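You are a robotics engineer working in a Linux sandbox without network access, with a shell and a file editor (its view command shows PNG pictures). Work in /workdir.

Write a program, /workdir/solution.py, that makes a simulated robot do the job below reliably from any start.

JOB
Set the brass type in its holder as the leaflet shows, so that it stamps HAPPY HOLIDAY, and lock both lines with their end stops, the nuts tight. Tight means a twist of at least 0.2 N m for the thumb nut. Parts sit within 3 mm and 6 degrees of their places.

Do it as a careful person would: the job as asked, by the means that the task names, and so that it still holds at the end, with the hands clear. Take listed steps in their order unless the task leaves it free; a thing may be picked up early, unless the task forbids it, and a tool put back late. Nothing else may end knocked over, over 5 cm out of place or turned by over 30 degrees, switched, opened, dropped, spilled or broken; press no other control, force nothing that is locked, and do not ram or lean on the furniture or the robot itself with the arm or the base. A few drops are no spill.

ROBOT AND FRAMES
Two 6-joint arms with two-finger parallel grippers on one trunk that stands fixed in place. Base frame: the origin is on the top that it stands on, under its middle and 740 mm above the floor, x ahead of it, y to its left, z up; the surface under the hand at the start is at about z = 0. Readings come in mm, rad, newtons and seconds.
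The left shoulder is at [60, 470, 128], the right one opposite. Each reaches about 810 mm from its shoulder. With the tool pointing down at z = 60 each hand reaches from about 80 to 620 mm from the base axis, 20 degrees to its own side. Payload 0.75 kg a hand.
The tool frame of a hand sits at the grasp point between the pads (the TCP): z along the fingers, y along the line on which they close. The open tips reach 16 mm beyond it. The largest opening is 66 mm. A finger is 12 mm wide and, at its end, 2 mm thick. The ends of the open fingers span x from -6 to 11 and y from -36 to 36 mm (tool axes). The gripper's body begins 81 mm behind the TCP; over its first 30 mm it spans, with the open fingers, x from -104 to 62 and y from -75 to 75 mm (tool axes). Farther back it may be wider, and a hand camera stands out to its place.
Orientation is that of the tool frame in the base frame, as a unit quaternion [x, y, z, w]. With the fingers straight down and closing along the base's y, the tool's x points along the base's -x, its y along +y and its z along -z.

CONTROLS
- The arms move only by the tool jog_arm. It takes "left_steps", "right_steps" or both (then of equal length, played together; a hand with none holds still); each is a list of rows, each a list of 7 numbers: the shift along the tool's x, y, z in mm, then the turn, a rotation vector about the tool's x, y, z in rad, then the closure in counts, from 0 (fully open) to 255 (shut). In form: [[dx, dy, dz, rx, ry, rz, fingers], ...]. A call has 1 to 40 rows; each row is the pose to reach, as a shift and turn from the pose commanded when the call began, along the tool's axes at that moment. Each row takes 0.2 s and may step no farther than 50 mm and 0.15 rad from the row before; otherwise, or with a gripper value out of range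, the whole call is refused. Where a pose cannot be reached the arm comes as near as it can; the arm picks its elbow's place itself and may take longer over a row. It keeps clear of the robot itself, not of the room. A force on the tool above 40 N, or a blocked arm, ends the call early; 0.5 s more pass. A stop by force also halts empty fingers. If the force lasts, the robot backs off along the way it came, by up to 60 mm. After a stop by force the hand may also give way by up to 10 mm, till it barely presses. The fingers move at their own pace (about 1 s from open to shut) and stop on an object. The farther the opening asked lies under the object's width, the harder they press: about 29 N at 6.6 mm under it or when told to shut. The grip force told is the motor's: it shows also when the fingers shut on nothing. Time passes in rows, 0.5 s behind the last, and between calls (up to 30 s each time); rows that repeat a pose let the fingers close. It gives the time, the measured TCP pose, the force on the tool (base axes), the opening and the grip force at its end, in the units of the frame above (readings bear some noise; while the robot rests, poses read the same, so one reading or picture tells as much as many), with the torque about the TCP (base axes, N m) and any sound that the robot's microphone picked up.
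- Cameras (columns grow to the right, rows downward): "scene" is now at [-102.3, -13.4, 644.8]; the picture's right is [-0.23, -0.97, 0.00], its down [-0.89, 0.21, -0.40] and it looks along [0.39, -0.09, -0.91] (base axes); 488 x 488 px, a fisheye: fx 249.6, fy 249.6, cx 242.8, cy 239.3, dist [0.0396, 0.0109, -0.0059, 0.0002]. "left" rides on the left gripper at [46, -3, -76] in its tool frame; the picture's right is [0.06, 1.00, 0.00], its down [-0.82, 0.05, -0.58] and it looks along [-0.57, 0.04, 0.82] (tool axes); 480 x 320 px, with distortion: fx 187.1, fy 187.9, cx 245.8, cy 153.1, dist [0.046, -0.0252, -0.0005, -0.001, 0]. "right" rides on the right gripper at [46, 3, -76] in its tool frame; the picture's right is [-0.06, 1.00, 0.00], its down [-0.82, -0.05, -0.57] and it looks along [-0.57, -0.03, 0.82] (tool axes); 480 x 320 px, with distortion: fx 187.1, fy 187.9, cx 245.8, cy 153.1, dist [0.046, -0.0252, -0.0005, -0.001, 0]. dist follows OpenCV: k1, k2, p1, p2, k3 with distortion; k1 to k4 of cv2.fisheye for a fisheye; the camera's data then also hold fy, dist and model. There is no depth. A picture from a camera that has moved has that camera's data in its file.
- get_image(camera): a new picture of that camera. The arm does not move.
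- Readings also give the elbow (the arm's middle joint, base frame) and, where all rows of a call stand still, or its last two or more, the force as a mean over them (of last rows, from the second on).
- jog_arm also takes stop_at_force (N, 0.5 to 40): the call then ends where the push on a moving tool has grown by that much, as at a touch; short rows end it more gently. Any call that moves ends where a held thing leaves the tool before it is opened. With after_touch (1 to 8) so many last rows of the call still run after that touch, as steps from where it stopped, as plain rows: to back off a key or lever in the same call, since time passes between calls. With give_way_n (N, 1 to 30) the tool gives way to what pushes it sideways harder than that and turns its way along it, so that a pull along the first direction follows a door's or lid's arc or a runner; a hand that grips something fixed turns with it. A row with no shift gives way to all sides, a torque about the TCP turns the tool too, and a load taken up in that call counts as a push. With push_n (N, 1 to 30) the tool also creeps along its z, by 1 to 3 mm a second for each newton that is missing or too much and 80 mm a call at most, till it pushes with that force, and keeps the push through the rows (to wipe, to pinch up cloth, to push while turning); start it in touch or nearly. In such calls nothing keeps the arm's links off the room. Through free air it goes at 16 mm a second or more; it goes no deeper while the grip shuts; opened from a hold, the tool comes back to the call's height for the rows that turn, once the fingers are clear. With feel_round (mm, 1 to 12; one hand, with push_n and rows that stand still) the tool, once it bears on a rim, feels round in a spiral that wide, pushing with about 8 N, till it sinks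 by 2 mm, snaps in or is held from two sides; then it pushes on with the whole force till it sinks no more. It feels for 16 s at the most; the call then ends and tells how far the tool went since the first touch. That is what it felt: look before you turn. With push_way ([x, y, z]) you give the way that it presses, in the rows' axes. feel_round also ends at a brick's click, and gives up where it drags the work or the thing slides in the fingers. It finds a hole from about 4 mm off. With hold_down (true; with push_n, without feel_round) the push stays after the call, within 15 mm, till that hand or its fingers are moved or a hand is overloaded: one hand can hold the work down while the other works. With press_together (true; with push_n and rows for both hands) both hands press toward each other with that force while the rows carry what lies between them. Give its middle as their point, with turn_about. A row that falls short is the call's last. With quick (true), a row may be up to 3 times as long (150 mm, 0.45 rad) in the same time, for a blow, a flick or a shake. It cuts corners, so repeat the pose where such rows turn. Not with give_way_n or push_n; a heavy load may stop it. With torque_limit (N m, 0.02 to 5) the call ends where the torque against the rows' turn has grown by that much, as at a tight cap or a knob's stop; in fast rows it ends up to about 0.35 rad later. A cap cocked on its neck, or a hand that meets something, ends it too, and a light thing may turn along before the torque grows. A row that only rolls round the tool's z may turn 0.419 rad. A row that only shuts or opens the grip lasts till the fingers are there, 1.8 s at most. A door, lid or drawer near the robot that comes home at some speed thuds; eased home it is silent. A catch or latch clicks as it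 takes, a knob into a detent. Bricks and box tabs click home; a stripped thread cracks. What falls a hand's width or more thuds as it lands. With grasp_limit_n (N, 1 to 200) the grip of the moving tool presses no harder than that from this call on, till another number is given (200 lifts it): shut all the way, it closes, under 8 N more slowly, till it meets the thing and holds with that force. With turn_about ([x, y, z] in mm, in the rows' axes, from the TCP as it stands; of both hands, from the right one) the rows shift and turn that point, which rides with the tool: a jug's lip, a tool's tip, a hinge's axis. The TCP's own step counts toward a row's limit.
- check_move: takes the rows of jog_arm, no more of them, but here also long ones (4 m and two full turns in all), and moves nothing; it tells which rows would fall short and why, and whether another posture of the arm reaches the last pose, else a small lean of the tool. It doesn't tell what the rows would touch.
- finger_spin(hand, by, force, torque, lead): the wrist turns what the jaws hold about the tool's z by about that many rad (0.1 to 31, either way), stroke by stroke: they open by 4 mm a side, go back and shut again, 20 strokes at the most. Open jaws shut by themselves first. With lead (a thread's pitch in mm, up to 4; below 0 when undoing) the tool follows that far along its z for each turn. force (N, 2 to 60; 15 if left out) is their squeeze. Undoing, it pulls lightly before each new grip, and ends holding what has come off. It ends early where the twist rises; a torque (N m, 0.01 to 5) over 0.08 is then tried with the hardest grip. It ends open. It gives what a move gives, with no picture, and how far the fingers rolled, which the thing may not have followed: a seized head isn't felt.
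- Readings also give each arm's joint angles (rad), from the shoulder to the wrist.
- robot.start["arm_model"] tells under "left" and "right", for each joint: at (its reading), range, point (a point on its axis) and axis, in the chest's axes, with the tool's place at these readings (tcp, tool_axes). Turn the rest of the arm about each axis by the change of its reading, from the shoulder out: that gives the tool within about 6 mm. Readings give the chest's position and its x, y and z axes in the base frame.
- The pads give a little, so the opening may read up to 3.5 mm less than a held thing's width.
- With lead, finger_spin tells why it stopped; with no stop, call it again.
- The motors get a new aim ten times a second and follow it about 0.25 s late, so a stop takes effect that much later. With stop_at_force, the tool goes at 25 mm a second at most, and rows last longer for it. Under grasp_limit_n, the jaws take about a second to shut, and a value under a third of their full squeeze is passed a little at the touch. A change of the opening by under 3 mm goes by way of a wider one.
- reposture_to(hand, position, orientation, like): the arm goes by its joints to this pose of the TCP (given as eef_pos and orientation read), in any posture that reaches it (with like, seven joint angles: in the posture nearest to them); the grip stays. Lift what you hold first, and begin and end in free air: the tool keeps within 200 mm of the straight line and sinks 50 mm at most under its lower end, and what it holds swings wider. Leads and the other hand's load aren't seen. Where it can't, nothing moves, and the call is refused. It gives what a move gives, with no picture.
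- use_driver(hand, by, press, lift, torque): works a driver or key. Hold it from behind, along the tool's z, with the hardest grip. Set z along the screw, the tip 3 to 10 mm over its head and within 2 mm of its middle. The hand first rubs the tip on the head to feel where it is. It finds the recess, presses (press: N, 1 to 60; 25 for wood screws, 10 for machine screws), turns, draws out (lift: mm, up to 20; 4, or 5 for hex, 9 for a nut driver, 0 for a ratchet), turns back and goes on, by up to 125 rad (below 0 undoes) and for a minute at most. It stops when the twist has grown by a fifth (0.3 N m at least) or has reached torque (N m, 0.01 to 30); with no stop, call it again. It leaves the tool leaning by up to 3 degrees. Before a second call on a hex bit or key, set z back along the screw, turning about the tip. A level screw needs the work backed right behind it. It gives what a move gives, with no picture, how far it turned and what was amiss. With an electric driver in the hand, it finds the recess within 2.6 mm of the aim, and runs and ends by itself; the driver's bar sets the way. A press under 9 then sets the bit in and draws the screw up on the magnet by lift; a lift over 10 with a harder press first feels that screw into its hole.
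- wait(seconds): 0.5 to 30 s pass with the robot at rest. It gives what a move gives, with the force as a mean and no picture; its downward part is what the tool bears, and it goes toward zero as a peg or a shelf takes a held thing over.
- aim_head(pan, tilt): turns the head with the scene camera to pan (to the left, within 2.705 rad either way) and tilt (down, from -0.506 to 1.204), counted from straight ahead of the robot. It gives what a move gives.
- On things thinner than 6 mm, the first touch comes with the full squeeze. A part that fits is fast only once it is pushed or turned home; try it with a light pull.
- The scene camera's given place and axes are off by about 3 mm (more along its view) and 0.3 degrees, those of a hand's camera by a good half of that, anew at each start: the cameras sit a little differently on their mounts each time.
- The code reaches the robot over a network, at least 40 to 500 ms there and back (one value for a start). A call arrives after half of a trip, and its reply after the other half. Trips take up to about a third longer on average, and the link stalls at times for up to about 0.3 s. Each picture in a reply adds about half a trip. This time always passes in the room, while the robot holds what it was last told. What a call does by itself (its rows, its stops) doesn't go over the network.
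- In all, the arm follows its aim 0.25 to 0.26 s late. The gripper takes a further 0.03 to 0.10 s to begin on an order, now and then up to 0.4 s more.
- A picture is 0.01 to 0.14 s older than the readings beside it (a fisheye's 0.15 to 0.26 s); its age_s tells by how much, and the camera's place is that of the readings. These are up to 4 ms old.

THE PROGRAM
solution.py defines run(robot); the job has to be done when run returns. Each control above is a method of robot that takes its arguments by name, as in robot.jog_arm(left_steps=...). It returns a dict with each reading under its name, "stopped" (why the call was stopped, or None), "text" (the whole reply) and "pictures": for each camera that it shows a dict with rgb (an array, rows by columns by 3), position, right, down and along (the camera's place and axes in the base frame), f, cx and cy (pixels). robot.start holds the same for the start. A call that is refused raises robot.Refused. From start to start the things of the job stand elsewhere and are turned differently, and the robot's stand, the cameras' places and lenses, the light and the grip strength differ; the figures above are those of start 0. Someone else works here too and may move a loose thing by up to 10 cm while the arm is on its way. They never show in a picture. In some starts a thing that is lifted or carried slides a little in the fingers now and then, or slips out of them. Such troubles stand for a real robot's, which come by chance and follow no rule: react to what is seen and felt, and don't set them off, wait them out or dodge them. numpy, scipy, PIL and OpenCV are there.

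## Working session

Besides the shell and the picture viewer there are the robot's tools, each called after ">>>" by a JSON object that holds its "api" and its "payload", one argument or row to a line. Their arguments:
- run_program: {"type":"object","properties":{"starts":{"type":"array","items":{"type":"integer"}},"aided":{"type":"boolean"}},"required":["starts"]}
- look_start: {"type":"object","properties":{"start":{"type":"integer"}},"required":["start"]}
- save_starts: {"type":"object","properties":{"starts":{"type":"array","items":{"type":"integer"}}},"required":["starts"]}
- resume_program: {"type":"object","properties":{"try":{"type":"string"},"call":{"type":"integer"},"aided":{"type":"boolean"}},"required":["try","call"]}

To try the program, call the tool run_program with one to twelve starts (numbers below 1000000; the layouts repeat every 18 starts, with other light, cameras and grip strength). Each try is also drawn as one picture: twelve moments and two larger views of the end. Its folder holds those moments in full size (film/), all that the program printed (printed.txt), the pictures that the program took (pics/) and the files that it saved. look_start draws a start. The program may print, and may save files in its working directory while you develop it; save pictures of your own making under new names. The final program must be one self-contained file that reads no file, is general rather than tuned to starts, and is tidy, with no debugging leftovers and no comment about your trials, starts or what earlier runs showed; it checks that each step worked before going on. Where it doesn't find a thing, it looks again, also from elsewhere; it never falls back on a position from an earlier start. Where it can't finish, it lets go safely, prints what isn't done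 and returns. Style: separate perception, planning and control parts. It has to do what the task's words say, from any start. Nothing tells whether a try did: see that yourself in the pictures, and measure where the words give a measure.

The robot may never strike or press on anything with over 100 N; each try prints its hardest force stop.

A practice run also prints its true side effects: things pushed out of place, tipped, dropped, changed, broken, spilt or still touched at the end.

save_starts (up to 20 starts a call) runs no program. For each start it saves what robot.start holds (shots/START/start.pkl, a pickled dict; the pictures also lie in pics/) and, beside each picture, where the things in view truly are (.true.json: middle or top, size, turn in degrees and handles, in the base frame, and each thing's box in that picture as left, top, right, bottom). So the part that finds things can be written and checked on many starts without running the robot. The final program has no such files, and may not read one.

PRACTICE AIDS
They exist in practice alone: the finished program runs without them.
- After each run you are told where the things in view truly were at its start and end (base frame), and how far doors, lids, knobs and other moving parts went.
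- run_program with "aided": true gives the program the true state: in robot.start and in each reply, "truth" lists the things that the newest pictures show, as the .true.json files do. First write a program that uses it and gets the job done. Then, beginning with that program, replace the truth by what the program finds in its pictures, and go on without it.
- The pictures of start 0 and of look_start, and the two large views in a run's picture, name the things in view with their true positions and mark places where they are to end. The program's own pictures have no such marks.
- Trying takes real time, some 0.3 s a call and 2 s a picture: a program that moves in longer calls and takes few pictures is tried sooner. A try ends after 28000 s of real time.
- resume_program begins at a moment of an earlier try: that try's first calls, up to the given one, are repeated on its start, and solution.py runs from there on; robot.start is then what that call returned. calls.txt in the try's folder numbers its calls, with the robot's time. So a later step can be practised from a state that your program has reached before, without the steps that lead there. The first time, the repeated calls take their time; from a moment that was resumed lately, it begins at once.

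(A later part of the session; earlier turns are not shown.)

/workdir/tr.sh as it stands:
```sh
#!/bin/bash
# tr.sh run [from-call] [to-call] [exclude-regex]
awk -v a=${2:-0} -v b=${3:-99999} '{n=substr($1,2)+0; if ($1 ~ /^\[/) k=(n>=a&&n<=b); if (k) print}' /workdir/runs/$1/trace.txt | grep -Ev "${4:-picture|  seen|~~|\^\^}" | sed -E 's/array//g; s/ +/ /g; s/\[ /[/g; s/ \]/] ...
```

```bash
cd /workdir; ./tr.sh 014_start3 307 329 | cut -c1-150; ./tr.sh 014_start12 76 97| cut -c1-150; ./tr.sh 014_start3 888 961 "picture|  seen|  go|settle" | cut -c1-100
```

```text
[307 842s] mark H 0.99 (([0.21, -0.2]), '-0.1')
[307 842s] === checkpoint 8 O
[307 842s] pick right O standing [312.1 -302.4 23.] yaw -147 tilt 0 gap 7 cost 0.0 final
[313 864s] go z 45.1 miss [-0.78 0.99 -1.04] [-0.02 0.03 -0.3] F [-2.2, -0.3, -1.3] op 36.5
[313 864s] settle [0.99 0.78 -1.04] -> [0.99 0.78 -1.04] [-0.02 0.03 -0.3] n 0
[314 867s] go z 26.6 miss [-1.31 0.63 -1.38] [0.06 -0.02 0.28] F [-0.8, -1.1, -2.8] op 36.5
[318 874s] settle [0.63 1.3 -1.38] -> [-0.13 -0.08 -0.4] [-0.5 -0.25 -0.08] n 4
[320 876s] mark O 0.94 (([-0.2 , -0.72]), '0.0')
[320 876s] held opening 21.1 hold-plan [-0.66 0.43 0.66] [0. -0.13 0.]
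[322 882s] mark O 0.97 (([-0.01, -0.01]), '0.0')
[323 885s] go z 47.7 miss [-0.62 -0.42 -2.57] [0.14 0.03 -0.2] F [-5.8, -11.5, -2.3] op 21.1
[329 895s] MISHAP something is in the right hand's way
[329 895s] === checkpoint afresh
[329 895s] ASIDE
[76 320s] SURVEY parts **AADEHHILNOPPYYnnss unexplained [('stop', ([144., -602.]))]
[76 320s] === checkpoint 0 *
[76 320s] pick left * standing [409.2 471.2 23.] yaw 22 tilt 0 gap 7 cost 0.0 final
[82 342s] go z 45.0 miss [0.28 1.19 0.57] [0.03 0.08 -0.15] F [-1.7, -0.4, -2.1] op 35.8
[82 342s] settle [1.19 -0.28 0.57] -> [1.19 -0.28 0.57] [0.03 0.08 -0.15] n 0
[83 344s] go z 26.5 miss [-0.87 1.35 0.85] [0.02 -0.03 0.23] F [-4.2, -0.8, -2.8] op 35.8
[85 348s] settle [1.35 0.86 0.85] -> [0.09 0.37 0.67] [0.02 0.24 -0.04] n 2
[87 350s] mark * 0.99 (([-0.01, 0.51]), '0.0')
[87 350s] held opening 21.2 hold-plan [0.3 0.31 -0.63] [0. 0.48 0.]
[90 361s] mark * 0.98 (([-0.08, -0.21]), '0.0')
[91 363s] go z 46.4 miss [-1.6 -0.4 0.85] [0.32 0.02 -0.01] F [4.2, -5.6, 0.6] op 21.2
[97 373s] MISHAP something is in the left hand's way
[97 373s] === checkpoint afresh
[97 373s] ASIDE
[888 2361s] mark stop-set 0.72 (([-0.95, -0.9]), '-0.5')
[888 2361s] === checkpoint 16 nut
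[888 2361s] pick left nut standing [183. 205.6 12.] yaw -0 tilt 0 gap 7 cost 0.0 final
[896 2377s] mark nut 0.87 (([-0.23, 0.04]), '0.0')
[896 2377s] held opening 25.1 hold-plan [0.37 -0.1 -0.54] [0. 0.65 0.]
[898 2382s] mark nut 0.84 (([0.39, -0.13]), '0.0')
[904 2394s] inserted 1.4336711149242234
[905 2398s] roll 3.00 0.02 q6 2.68 [-146.16 25.38 32.98] op 25.1
[907 2404s] roll -5.40 -0.05 q6 -2.71 [-146. 25.42 32.68] op 37.1
[910 2416s] roll 5.40 0.06 q6 2.69 [-146.44 25.31 28.4] op 24.5
[912 2420s] roll -5.40 -0.08 q6 -2.70 [-146.86 24.87 28.43] op 37.3
[915 2431s] roll 5.40 0.00 q6 2.69 [-145.74 26.24 27.88] op 24.2
[917 2436s] roll -5.40 0.01 q6 -2.70 [-146.27 25.08 27.92] op 37.2
[920 2446s] roll 5.40 0.04 q6 2.69 [-145.93 25.82 27.79] op 25.0
[922 2452s] roll -5.40 0.01 q6 -2.70 [-146.06 25.2 27.81] op 36.9
[925 2462s] roll 5.40 0.04 q6 2.69 [-145.83 26.25 27.78] op 24.5
[927 2467s] roll -5.40 0.01 q6 -2.70 [-145.63 24.8 28.01] op 36.3
[930 2478s] roll 5.40 0.07 q6 2.69 [-146.05 25.41 27.4] op 24.2
[932 2483s] roll -5.40 0.01 q6 -2.71 [-146.39 24.17 27.44] op 37.1
[935 2496s] roll 5.40 0.06 q6 2.69 [-146.17 25.01 27.51] op 24.6
[937 2501s] roll -5.40 -0.05 q6 -2.70 [-146.24 24.37 27.63] op 37.1
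[940 2507s] REPLY jog_arm stopped in row 13 (left hand): the torque grew by the amount asked; the co
[940 2507s] roll 5.40 None q6 -0.15 [-146.03 25.29 27.61] op 24.6
[944 2514s] roll 0.00 -0.01 q6 -0.18 [-145.72 25.34 71.62] op 37.4
[947 2520s] roll 0.04 0.13 q6 -0.15 [-146.76 24.71 27.53] op 24.4
[948 2522s] roll 0.04 0.12 q6 -0.11 [-146.75 24.72 27.52] op 24.4
[949 2523s] roll 0.04 0.07 q6 -0.07 [-146.75 24.72 27.52] op 24.3
[950 2525s] roll 0.04 0.15 q6 -0.02 [-146.75 24.82 27.52] op 24.3
[951 2526s] roll 0.04 0.14 q6 0.02 [-146.75 24.82 27.52] op 24.3
[952 2528s] roll 0.04 0.17 q6 0.06 [-146.72 24.8 27.53] op 24.3
[953 2530s] roll 0.04 0.20 q6 0.11 [-146.71 24.79 27.63] op 24.4
[954 2531s] roll 0.04 0.26 q6 0.15 [-146.68 24.77 27.63] op 24.4
[955 2533s] roll 0.04 0.25 q6 0.20 [-146.96 24.62 27.65] op 24.0
[956 2535s] roll 0.04 0.30 q6 0.24 [-147.06 24.51 27.66] op 24.0
[957 2536s] roll -0.02 0.15 q6 0.24 [-147.06 24.51 27.66] op 24.0
[957 2536s] tight True
[961 2542s] mark nut 0.92 (([-0.19, -0.44]), '-0.0')
[961 2542s] === checkpoint 17 nut
[961 2542s] pick left nut standing [184.7 -88.2 11.9] yaw -0 tilt 0 gap 7 cost 0.0 final
```

```bash
cd /workdir; grep -n -m3 "MISHAP" runs/014_start0/trace.txt; n=$(grep -m1 MISHAP runs/014_start0/trace.txt | sed -E 's/\[([0-9]+).*/\1/'); ./tr.sh 014_start0 $((n-22)) $((n+50)) "  seen|  go|settle|~~" | cut -c1-220 | head -50; echo; n=$(grep -m1 MISHAP runs/014_start7/trace.txt | sed -E 's/\[([0-9]+).*/\1/'); ./tr.sh 014_start7 $((n-12)) $((n+5)) "  seen|~~" | cut -c1-200; ./tr.sh 014_start5 68 94 "  seen|~~" | cut -c1-200
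```

```text
44:[77 324s] MISHAP the left arm stopped: out of reach
45:[79 326s] MISHAP the left arm stopped: out of reach
196:[252 787s] MISHAP no route for the right hand
[56 230s] picture left [374.1 74.3 91.1] yaw 120
[60 249s] picture right [407.7 -259.4 93.] yaw -150
[63 262s] picture left [212.9 464.9 91.7] yaw -180
[65 271s] picture left [36.7 135.3 91.5] yaw 60
[70 295s] picture right [69.3 -189.3 91.9] yaw -90
[72 299s] picture right [24.5 -232.5 90.8] yaw -90
[76 316s] picture left [138.5 583.1 77.1] yaw -120
[77 324s] MISHAP the left arm stopped: out of reach
[79 326s] MISHAP the left arm stopped: out of reach
[83 338s] picture left [122.7 613.5 68.6] yaw 120
[85 342s] picture right [145.5 -588.4 76.3] yaw 120
[87 352s] picture right [119.1 -604.7 68.2] yaw -120
[90 369s] picture right [-47.3 -122. 75.] yaw -90
[95 400s] picture left [-41.7 113. 75.] yaw 90
[98 415s] picture left [-72.5 110.6 68.8] yaw -30
[98 415s] SURVEY parts **AADEHHILNOPPYYnnss unexplained [('stop', ([136., -575.])), ('stop', ([139., 584.]))]
[98 415s] === checkpoint 0 *
[98 415s] pick left * standing [204.9 470.9 23.] yaw -14 tilt 0 gap 7 cost 0.0 final
[101 428s] picture left [207.1 470.5 86.9] yaw 166
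[106 438s] picture left [205.3 471.3 26.4] yaw 166
[106 438s] mark * 0.97 (([0.55, -0.22]), '-0.0')
[106 438s] held opening 20.9 hold-plan [-1.13 -0.13 -0.08] [0. 0.23 0.]
[108 446s] picture left [243.1 -11.8 55.7] yaw 90
[108 446s] mark * 0.98 (([-0.01, -0.14]), '-0.0')
[116 462s] inserted -1.2599887557204923
[122 472s] picture left [245.5 -21. 82.4] yaw 90
[122 472s] mark * 0.99 (([-0. , 0.43]), '0.1')
[122 472s] === checkpoint 1 H
[122 472s] pick left H standing [291.2 278.6 28.] yaw -43 tilt 0 gap 7 cost 0.0 final
[124 478s] picture left [294.7 275.5 84.5] yaw 137

[180 555s] go z 46.5 miss [-2.23 -0.13 0.48] [0.14 0.04 0.11] F [0.5, -1.2, -1.0] op 20.7
[184 562s] settle [-0.12 2.27 0.48] -> [-0.3 -0.16 0.92] [-0.37 0.11 -0.08] n 4
[185 564s] go z 35.5 miss [0.05 -1. -2.12] [0.07 0. -0.11] F [1.4, -2.7, 4.4] op 20.7
[185 564s] inserted -0.37538587803553014
[186 567s] go z 37.9 miss [4.68 -0.82 -0.18] [-0.94 -0.55 -0.29] F [-2.2, 2.2, 1.7] op 20.7
[191 575s] picture left [392.8 74.2 85.9] yaw 90
[191 575s] mark P 0.99 (([-0.17, 0.02]), '-0.6')
[191 575s] === checkpoint 4 P
[191 575s] pick left P standing [202.8 468.4 23.] yaw 103 tilt 24 gap 7 cost 2.0 final
[192 580s] MISHAP the left arm stopped: out of reach
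[192 580s] === checkpoint afresh
[197 590s] TABLE parts LIDsn*NYYOAHPEs unexplained [('block', ([176., -158.]))]
[69 287s] picture left [350.6 591.8 93.5] yaw -150
[72 296s] picture right [142.2 -585.8 76.9] yaw 120
[73 304s] MISHAP the right arm stopped: out of reach
[75 307s] MISHAP the right arm stopped: out of reach
[79 318s] picture right [125.1 -617.2 68.4] yaw -120
[81 322s] picture left [131.9 594.3 76.6] yaw -120
[82 330s] MISHAP the left arm stopped: out of reach
[86 347s] MISHAP the left arm stopped: out of reach
[89 362s] MISHAP the left arm stopped: out of reach
[92 371s] picture left [207.8 137.1 76.7] yaw 120
[94 376s] picture left [179.1 1. 75.7] yaw 90
[94 376s] SURVEY parts **AADEHHILNOPPYYnnss unexplained [('stop', ([142., -587.])), ('stop', ([133., 594.]))]
[94 376s] === checkpoint 0 *
[94 376s] pick left * standing [115.8 279.5 23.] yaw -46 tilt 0 gap 7 cost 0.0 final
```

```bash
cd /workdir; ls; wc -l src/*.py
```

```text
__pycache__
build.py
cal.py
cal0.pkl
cap.txt
chain.py
crop.py
det4.pkl
dev.py
ed.py
explore.py
geo.py
gl.py
hooks.py
kin.py
mont.py
pics
pics.py
plan.json
prog.py
runs
shots
solution.py
src
src_bak1
st1.py
start0
t1.py
t10.py
t11.py
t12.py
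t13.py
t14.py
t15.py
t16.py
t17.py
t18.py
t19.py
t2.py
t20.py
t21.py
t22.py
t23.py
t24.py
t3.py
t4.py
t5.py
t6.py
t7.py
t8.py
t9.py
text.npy
tr.sh
v
x_nut.py
  178 src/1_common.py
  420 src/2_pictures.py
   94 src/3_table.py
  274 src/4_atlas.py
  342 src/5_plan.py
  154 src/6_arm.py
  556 src/7_job.py
 2018 total
```

```bash
cd /workdir; cat src/1_common.py src/6_arm.py
```

```text
"""Sets brass type in its holder to stamp HAPPY HOLIDAY and locks both lines.

Lengths are in mm, angles in rad, poses are 4 x 4 matrices in the base frame.
"""
import functools
import itertools
from collections import namedtuple
from dataclasses import dataclass, field

import cv2
import numpy as np
from scipy.spatial.transform import Rotation

# =============================================================================
# The job and its things
# =============================================================================

# The holder's frame lies on the table, under the middle of the end bar's inner face. Its x
# runs along the channels toward that bar, its y away from the robot. Each line is given, as
# in the leaflet, from the bar on, with the y of its channel.
LINES = (("*HAPPY*", 25.0), ("HOLIDAY", -25.0))
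PLATE_SIZE, PLATE_MIDDLE, PLATE_TOP = (242.0, 119.0), -79.0, 12.0
RAIL_LENGTH, RAIL_TOP = 130.0, 18.0
STUD_X, STUD_TOP = -146.4, 30.0
BOLT_X, BOLT_Y = (-188.5, 33.0), 48.5
TRAY_FLOOR, TRAY_RIM = 5.0, 11.0
LEAFLET_WIDTH, LEAFLET_HEIGHT, LEAFLET_LEAN = 420.0, 258.0, np.radians(30)
NUT_PITCH, NUT_TRAVEL = 1.0, 6.0
TWIST_WANTED, TWIST_ENOUGH = 0.35, 0.26  # N m, with a margin for the wrist's own friction

# A part's frame lies in the middle of its top, with z up. Parts are set with the holder's axes.
TYPE_WIDTH = {"*": 14, "A": 18, "D": 17, "E": 15, "H": 17, "I": 10, "L": 14, "N": 18, "O": 18,
              "P": 15, "Y": 16}
SIZE = {kind: (width, 22.0, 23.0) for kind, width in TYPE_WIDTH.items()}
SIZE.update(stop=(70.0, 21.0, 10.0), nut=(26.0, 26.0, 12.0), block=(24.0, 24.0, 23.0))
SAME_WHEN_TURNED = {"*", "H", "I", "N", "O", "stop"}
GLYPH_RELIEF = 3.0

SIDES = ("left", "right")
FINGERTIP, PINCH = 16.0, np.array([2.5, 0.0, 12.0])

# The head's post and the arms' bases as upright cylinders: x, y, top, radius.
ROBOT_BODY = ([(0, 0, 55, 52), (0, 0, 140, 36), (-15, 0, 700, 24), (-45, 0, 700, 24)]
              + [(x, y, top, radius) for y in (-470, 470)
                 for x, top, radius in ((60, 12, 105), (60, 175, 62), (-40, 80, 60))])


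def rot(axis, angle):
    c, s = np.cos(angle), np.sin(angle)
    return np.array({"x": [[1, 0, 0], [0, c, -s], [0, s, c]],
                     "y": [[c, 0, s], [0, 1, 0], [-s, 0, c]],
                     "z": [[c, -s, 0], [s, c, 0], [0, 0, 1]]}[axis], float)


def frame(position=(0, 0, 0), rotation=None):
    pose = np.eye(4)
    pose[:3, 3] = position
    if rotation is not None:
        pose[:3, :3] = rotation
    return pose


def level(x, y, z, yaw):
    return frame((x, y, z), rot("z", yaw))


def raised(pose, height):
    return frame((0, 0, height)) @ pose


def inverse(pose):
    return frame(-pose[:3, :3].T @ pose[:3, 3], pose[:3, :3].T)


def carry(pose, points):
    """The points of a frame, in the frame in which its pose is given."""
    return np.asarray(points, float) @ pose[:3, :3].T + pose[:3, 3]


def yaw_of(pose):
    return np.arctan2(pose[1, 0], pose[0, 0])


def wrap(angle, period=2 * np.pi):
    return (angle + period / 2) % period - period / 2


def turn_vector(rotation):
    return Rotation.from_matrix(rotation).as_rotvec()


def turn_matrix(vector):
    return Rotation.from_rotvec(vector).as_matrix()


def apart(a, b):
    """The distance of two points, seen from above."""
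    return np.hypot(a[0] - b[0], a[1] - b[1])


def depth_within(pose, size, points):
    """How far points lie inside a rectangle, seen along its z."""
    return np.min(np.divide(size[:2], 2) - np.abs(carry(inverse(pose), points)[..., :2]), -1)


def box_corners(pose, size):
    return carry(pose, np.array(list(itertools.product((-.5, .5), (-.5, .5), (-1, 0)))) * size)


class Chain:
    """An arm's kinematics: waist, shoulder, elbow, forearm roll, wrist pitch and wrist roll."""

    JOINTS = [0, 1, 3, 4, 5, 6]

    def __init__(self, start, side):
        model = start["arm_model"][side]
        chest = np.round(start["chest position"])
        points = np.array(model["point"])[self.JOINTS] + chest
        tool = frame(model["tcp"] + chest, squared(np.transpose(model["tool_axes"])))
        roll_sign = np.sign(model["axis"][0][2])
        self.signs = np.array([roll_sign, 1, 1, roll_sign, 1, roll_sign])
        self.limits = np.sort(np.array(model["range"])[self.JOINTS] * self.signs[:, None]).T
        self.shoulder = points[1]
        self.upper = np.linalg.norm(points[2] - points[1])
        self.crank = np.arccos((points[2, 2] - points[1, 2]) / self.upper) - model["at"][1]
        self.fore = np.linalg.norm(points[4] - points[2])
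        self.hand = np.linalg.norm(tool[:3, 3] - points[4])
        self.mount = inverse(tool) @ picture_pose(start["pictures"][side])

    def links(self, q):
        """The tool's pose, and a point on each joint's axis with that axis."""
        waist = rot("z", q[0])
        fore = waist @ rot("y", q[1] + q[2])
        rolled = fore @ rot("z", q[3])
        tool = rolled @ rot("y", q[4]) @ rot("z", q[5])
        elbow = self.shoulder + self.upper * waist @ rot("y", q[1] + self.crank)[:, 2]
        wrist = elbow + self.fore * fore[:, 2]
        points = np.array([self.shoulder, self.shoulder, elbow, wrist, wrist, wrist])
        axes = np.array([waist[:, 2], waist[:, 1], waist[:, 1], fore[:, 2], rolled[:, 1],
                         tool[:, 2]])
        return frame(wrist + self.hand * tool[:, 2], tool), points, axes

    def pose(self, q):
        return self.links(q)[0]

    def jacobian(self, q, point=(0, 0, 0)):
        """How a point of the tool shifts and the tool turns with each joint."""
        tool, points, axes = self.links(q)
        return np.vstack([np.cross(axes, carry(tool, point) - points).T, axes.T])

    def joints(self, pose):
        """The posture with the elbow up that gives a pose; the arm is stretched beyond reach."""
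        x, y, z = pose[:3, 3] - self.hand * pose[:3, 2] - self.shoulder
        span = np.sqrt(x * x + y * y + z * z)
        cosine = (span ** 2 - self.upper ** 2 - self.fore ** 2) / (2 * self.upper * self.fore)
        bend = np.arccos(np.clip(cosine, -1, 1))
        lean = np.arccos(z / span) - np.arctan2(self.fore * np.sin(bend),
                                                self.upper + self.fore * np.cos(bend))
        waist = np.arctan2(y, x)
        w = (rot("z", waist) @ rot("y", lean + bend)).T @ pose[:3, :3]
        return np.array([waist, lean - self.crank, bend + self.crank, np.arctan2(w[1, 2], w[0, 2]),
                         np.arccos(np.clip(w[2, 2], -1, 1)), np.arctan2(w[2, 1], -w[2, 0])])

    def at_ease(self, q):
        """Whether a posture keeps off the joints' limits and off a straight elbow or wrist."""
        return bool(np.all(q > self.limits[0] + 0.1) and np.all(q < self.limits[1] - 0.1)
                    and q[2] > self.crank + 0.33 and q[4] > 0.35 and abs(q[3]) < 1.3)


def squared(axes):
    """The rotation nearest to three rounded axes."""
    u, _, v = np.linalg.svd(axes)
    return u @ v


def picture_pose(picture):
    axes = np.transpose([picture["right"], picture["down"], picture["along"]])
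    return frame(picture["position"], squared(axes))
# =============================================================================
# Control: one arm
# =============================================================================

class Mishap(Exception):
    """A step did not work."""


class Arm:
    """Takes a hand to true poses, making up for the arm's reading errors, sag and friction."""

    def __init__(self, robot, side, atlas):
        self.robot, self.side, self.atlas = robot, side, atlas
        self.chain = atlas.chains[side]
        self.closure = 0
        self.joints = self.opening = self.command = None
        self.command_known = False
        self._note(robot.start)

    def _note(self, reply):
        joints = np.array(reply[f"{self.side}_joint angles"])[Chain.JOINTS] * self.chain.signs
        rest = reply[f"{self.side}_eef_pos"] - self.chain.pose(joints)[:3, 3]
        self.joints = joints + np.linalg.pinv(self.chain.jacobian(joints)[:3]) @ rest
        self.opening = reply[f"{self.side}_opening"]

    @property
    def pose(self):
        return self.chain.pose(self.joints + self.atlas.offsets(self.side))

    @property
    def wrist_roll(self):
        return self.joints[5] + self.atlas.offsets(self.side)[5]

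    def _aim(self, joints, way=np.zeros(6, int)):
        """The command that takes each joint to a reading from below (1) or above (-1)."""
        reach = apart(self.chain.links(joints)[1][3], self.chain.shoulder)
        forward = np.radians([0.25, -0.12, 0.3, 0.42, 0.4, 0.28])
        backward = np.radians([-0.25, -0.004 * reach, -1.1, -0.42, -0.55, -0.28])
        lead = (forward + backward) / 2 + 0.45 * way * (forward - backward)
        return joints + lead

    def lose_command(self):
        """After a call that ended by itself, the command can only be guessed."""
        self.command, self.command_known = self.chain.pose(self._aim(self.joints)), False

    def pin_command(self):
        """Sets the command anew where the hand is. This needs free air."""
        aim = self._aim(self.joints)
        pose = self.chain.pose(aim)
        self._note(self.robot.reposture_to(
            hand=self.side, position=pose[:3, 3].tolist(),
            orientation=Rotation.from_matrix(pose[:3, :3]).as_quat().tolist(),
            like=np.insert(aim * self.chain.signs, 2, 0).tolist()))
        self.command, self.command_known = pose, True

    def _play(self, commands):
        while commands:
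            steps = [inverse(self.command) @ pose for pose in commands[:40]]
            rows = [[*step[:3, 3].tolist(), *turn_vector(step[:3, :3]).tolist(), self.closure]
                    for step in steps]
            rows = list(itertools.takewhile(lambda row: np.linalg.norm(row[3:6]) < 2.6, rows))
            reply = self.robot.jog_arm(**{f"{self.side}_steps": rows})
            self._note(reply)
            if reply["stopped"] or "approached as far as" in reply["text"]:
                self.lose_command()
                raise Mishap(f"the {self.side} arm stopped: {reply['stopped'] or 'out of reach'}")
            self.command, commands = commands[len(rows) - 1], commands[len(rows):]

    def _drive(self, postures, keep_pressing=False, extra_lead=np.zeros((3, 6))):
        """Goes through postures, and ends in ever shorter steps so as not to overshoot."""
        steps = np.diff([self.joints, *postures], axis=0)
        ways = np.sign(steps).astype(int) * (np.abs(steps) > 3e-4)
        aims = [self._aim(joints, way) + extra_lead[way, np.arange(6)]
                for joints, way in zip(postures, ways)]
        halvings = int(np.clip(np.log2(np.abs(steps[-1]).max() / 8e-4 + 1), 1, 5))
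        aims[-1:-1] = [aims[-1] - steps[-1] / 2 ** count for count in range(1, halvings + 1)]
        aims += [aims[-1]] + ([] if keep_pressing else [self._aim(postures[-1])])
        commands = [self.command]
        for aim in aims:
            commands += straight(commands[-1], self.chain.pose(aim), 45)
        self._play(commands[1:])
        return ways[-1]

    def follow(self, path, keep_pressing=False):
        offsets = self.atlas.offsets(self.side)
        self._drive([self.chain.joints(pose) - offsets for pose in path], keep_pressing)

    def go(self, goal, step=12.0, keep_pressing=False):
        self.follow(straight(self.pose, goal, step), keep_pressing)

    def miss(self, goal, point=PINCH):
        """How far a point of the tool is from where a goal has it."""
        return carry(goal, point) - carry(self.pose, point)

    def settle(self, goal, point=PINCH, tolerance=0.35):
        """Brings a point of the tool to its place. Small errors are left to shoulder and wrist."""
        extra_lead = np.zeros((3, 6))
        for _ in range(6):
            miss, twist = self.miss(goal, point), turn_vector(goal[:3, :3] @ self.pose[:3, :3].T)
            if (np.hypot(*miss[:2]) < tolerance and abs(miss[2]) < tolerance + 0.5
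                    and abs(twist[2]) < 0.015 and np.hypot(*twist[:2]) < 0.025):
                return
            before = self.joints
            true_joints = before + self.atlas.offsets(self.side)
            change = self.chain.joints(goal) - true_joints
            if np.linalg.norm(miss) < 3 and np.hypot(*twist[:2]) < 0.02:
                slopes = self.chain.jacobian(true_joints, point)[[0, 1, 2, 5]]
                change = np.zeros(6)
                if abs(miss[2]) > tolerance + 0.3:
                    change[1] = miss[2] / slopes[2, 1]
                rest = np.r_[miss, twist[2]] - slopes @ change
                change[3:] = np.linalg.solve(slopes[[0, 1, 3], 3:], rest[[0, 1, 3]])
            way = self._drive([before + change], extra_lead=extra_lead)
            short = np.clip(before + change - self.joints, -0.004, 0.004) * np.abs(way)
            extra_lead[way, np.arange(6)] += 0.6 * short
        if np.linalg.norm(self.miss(goal, point)) > tolerance + 2:
            raise Mishap(f"something is in the {self.side} hand's way")

    def rise(self):
        """Goes straight up to where the hand may travel."""
        if self.pose[2, 3] < TRAVEL_HEIGHT - 5:
            self.go(aloft(self.pose))
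        if not self.command_known:
            self.pin_command()

    def relax(self):
        """Takes the strain out of the arm where it stands."""
        self._drive([self.joints])

    def set_fingers(self, opening):
        closure = round(255 * (1 - np.clip(opening / WIDE_OPEN, 0, 1)))
        if closure != self.closure:
            self.closure = closure
            self._play([self.command] * 2)

    def roll(self, angle, step=0.4, **limit):
        """Rolls the hand about its axis. Gives the twist that it meets, or None if stopped."""
        count = int(abs(angle) / step) + 1
        rows = [[0, 0, 0, 0, 0, float(angle * min(row / count, 1)), self.closure]
                for row in range(1, count + 3)]
        reply = self.robot.jog_arm(**{f"{self.side}_steps": rows}, **limit)
        self._note(reply)
        if reply["stopped"]:
            self.lose_command()
            return None
        self.command = self.command @ level(0, 0, 0, angle)
        return -np.dot(reply[f"{self.side}_ft_torque"], self.pose[:3, 2])

    def picture(self):
        data = self.robot.get_image(camera=self.side)["pictures"][self.side]
        picture = HandPicture(data, self.side, self.chain, self.opening)
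        self.joints = picture.joints
        self.atlas.correct(picture)
        return picture
```

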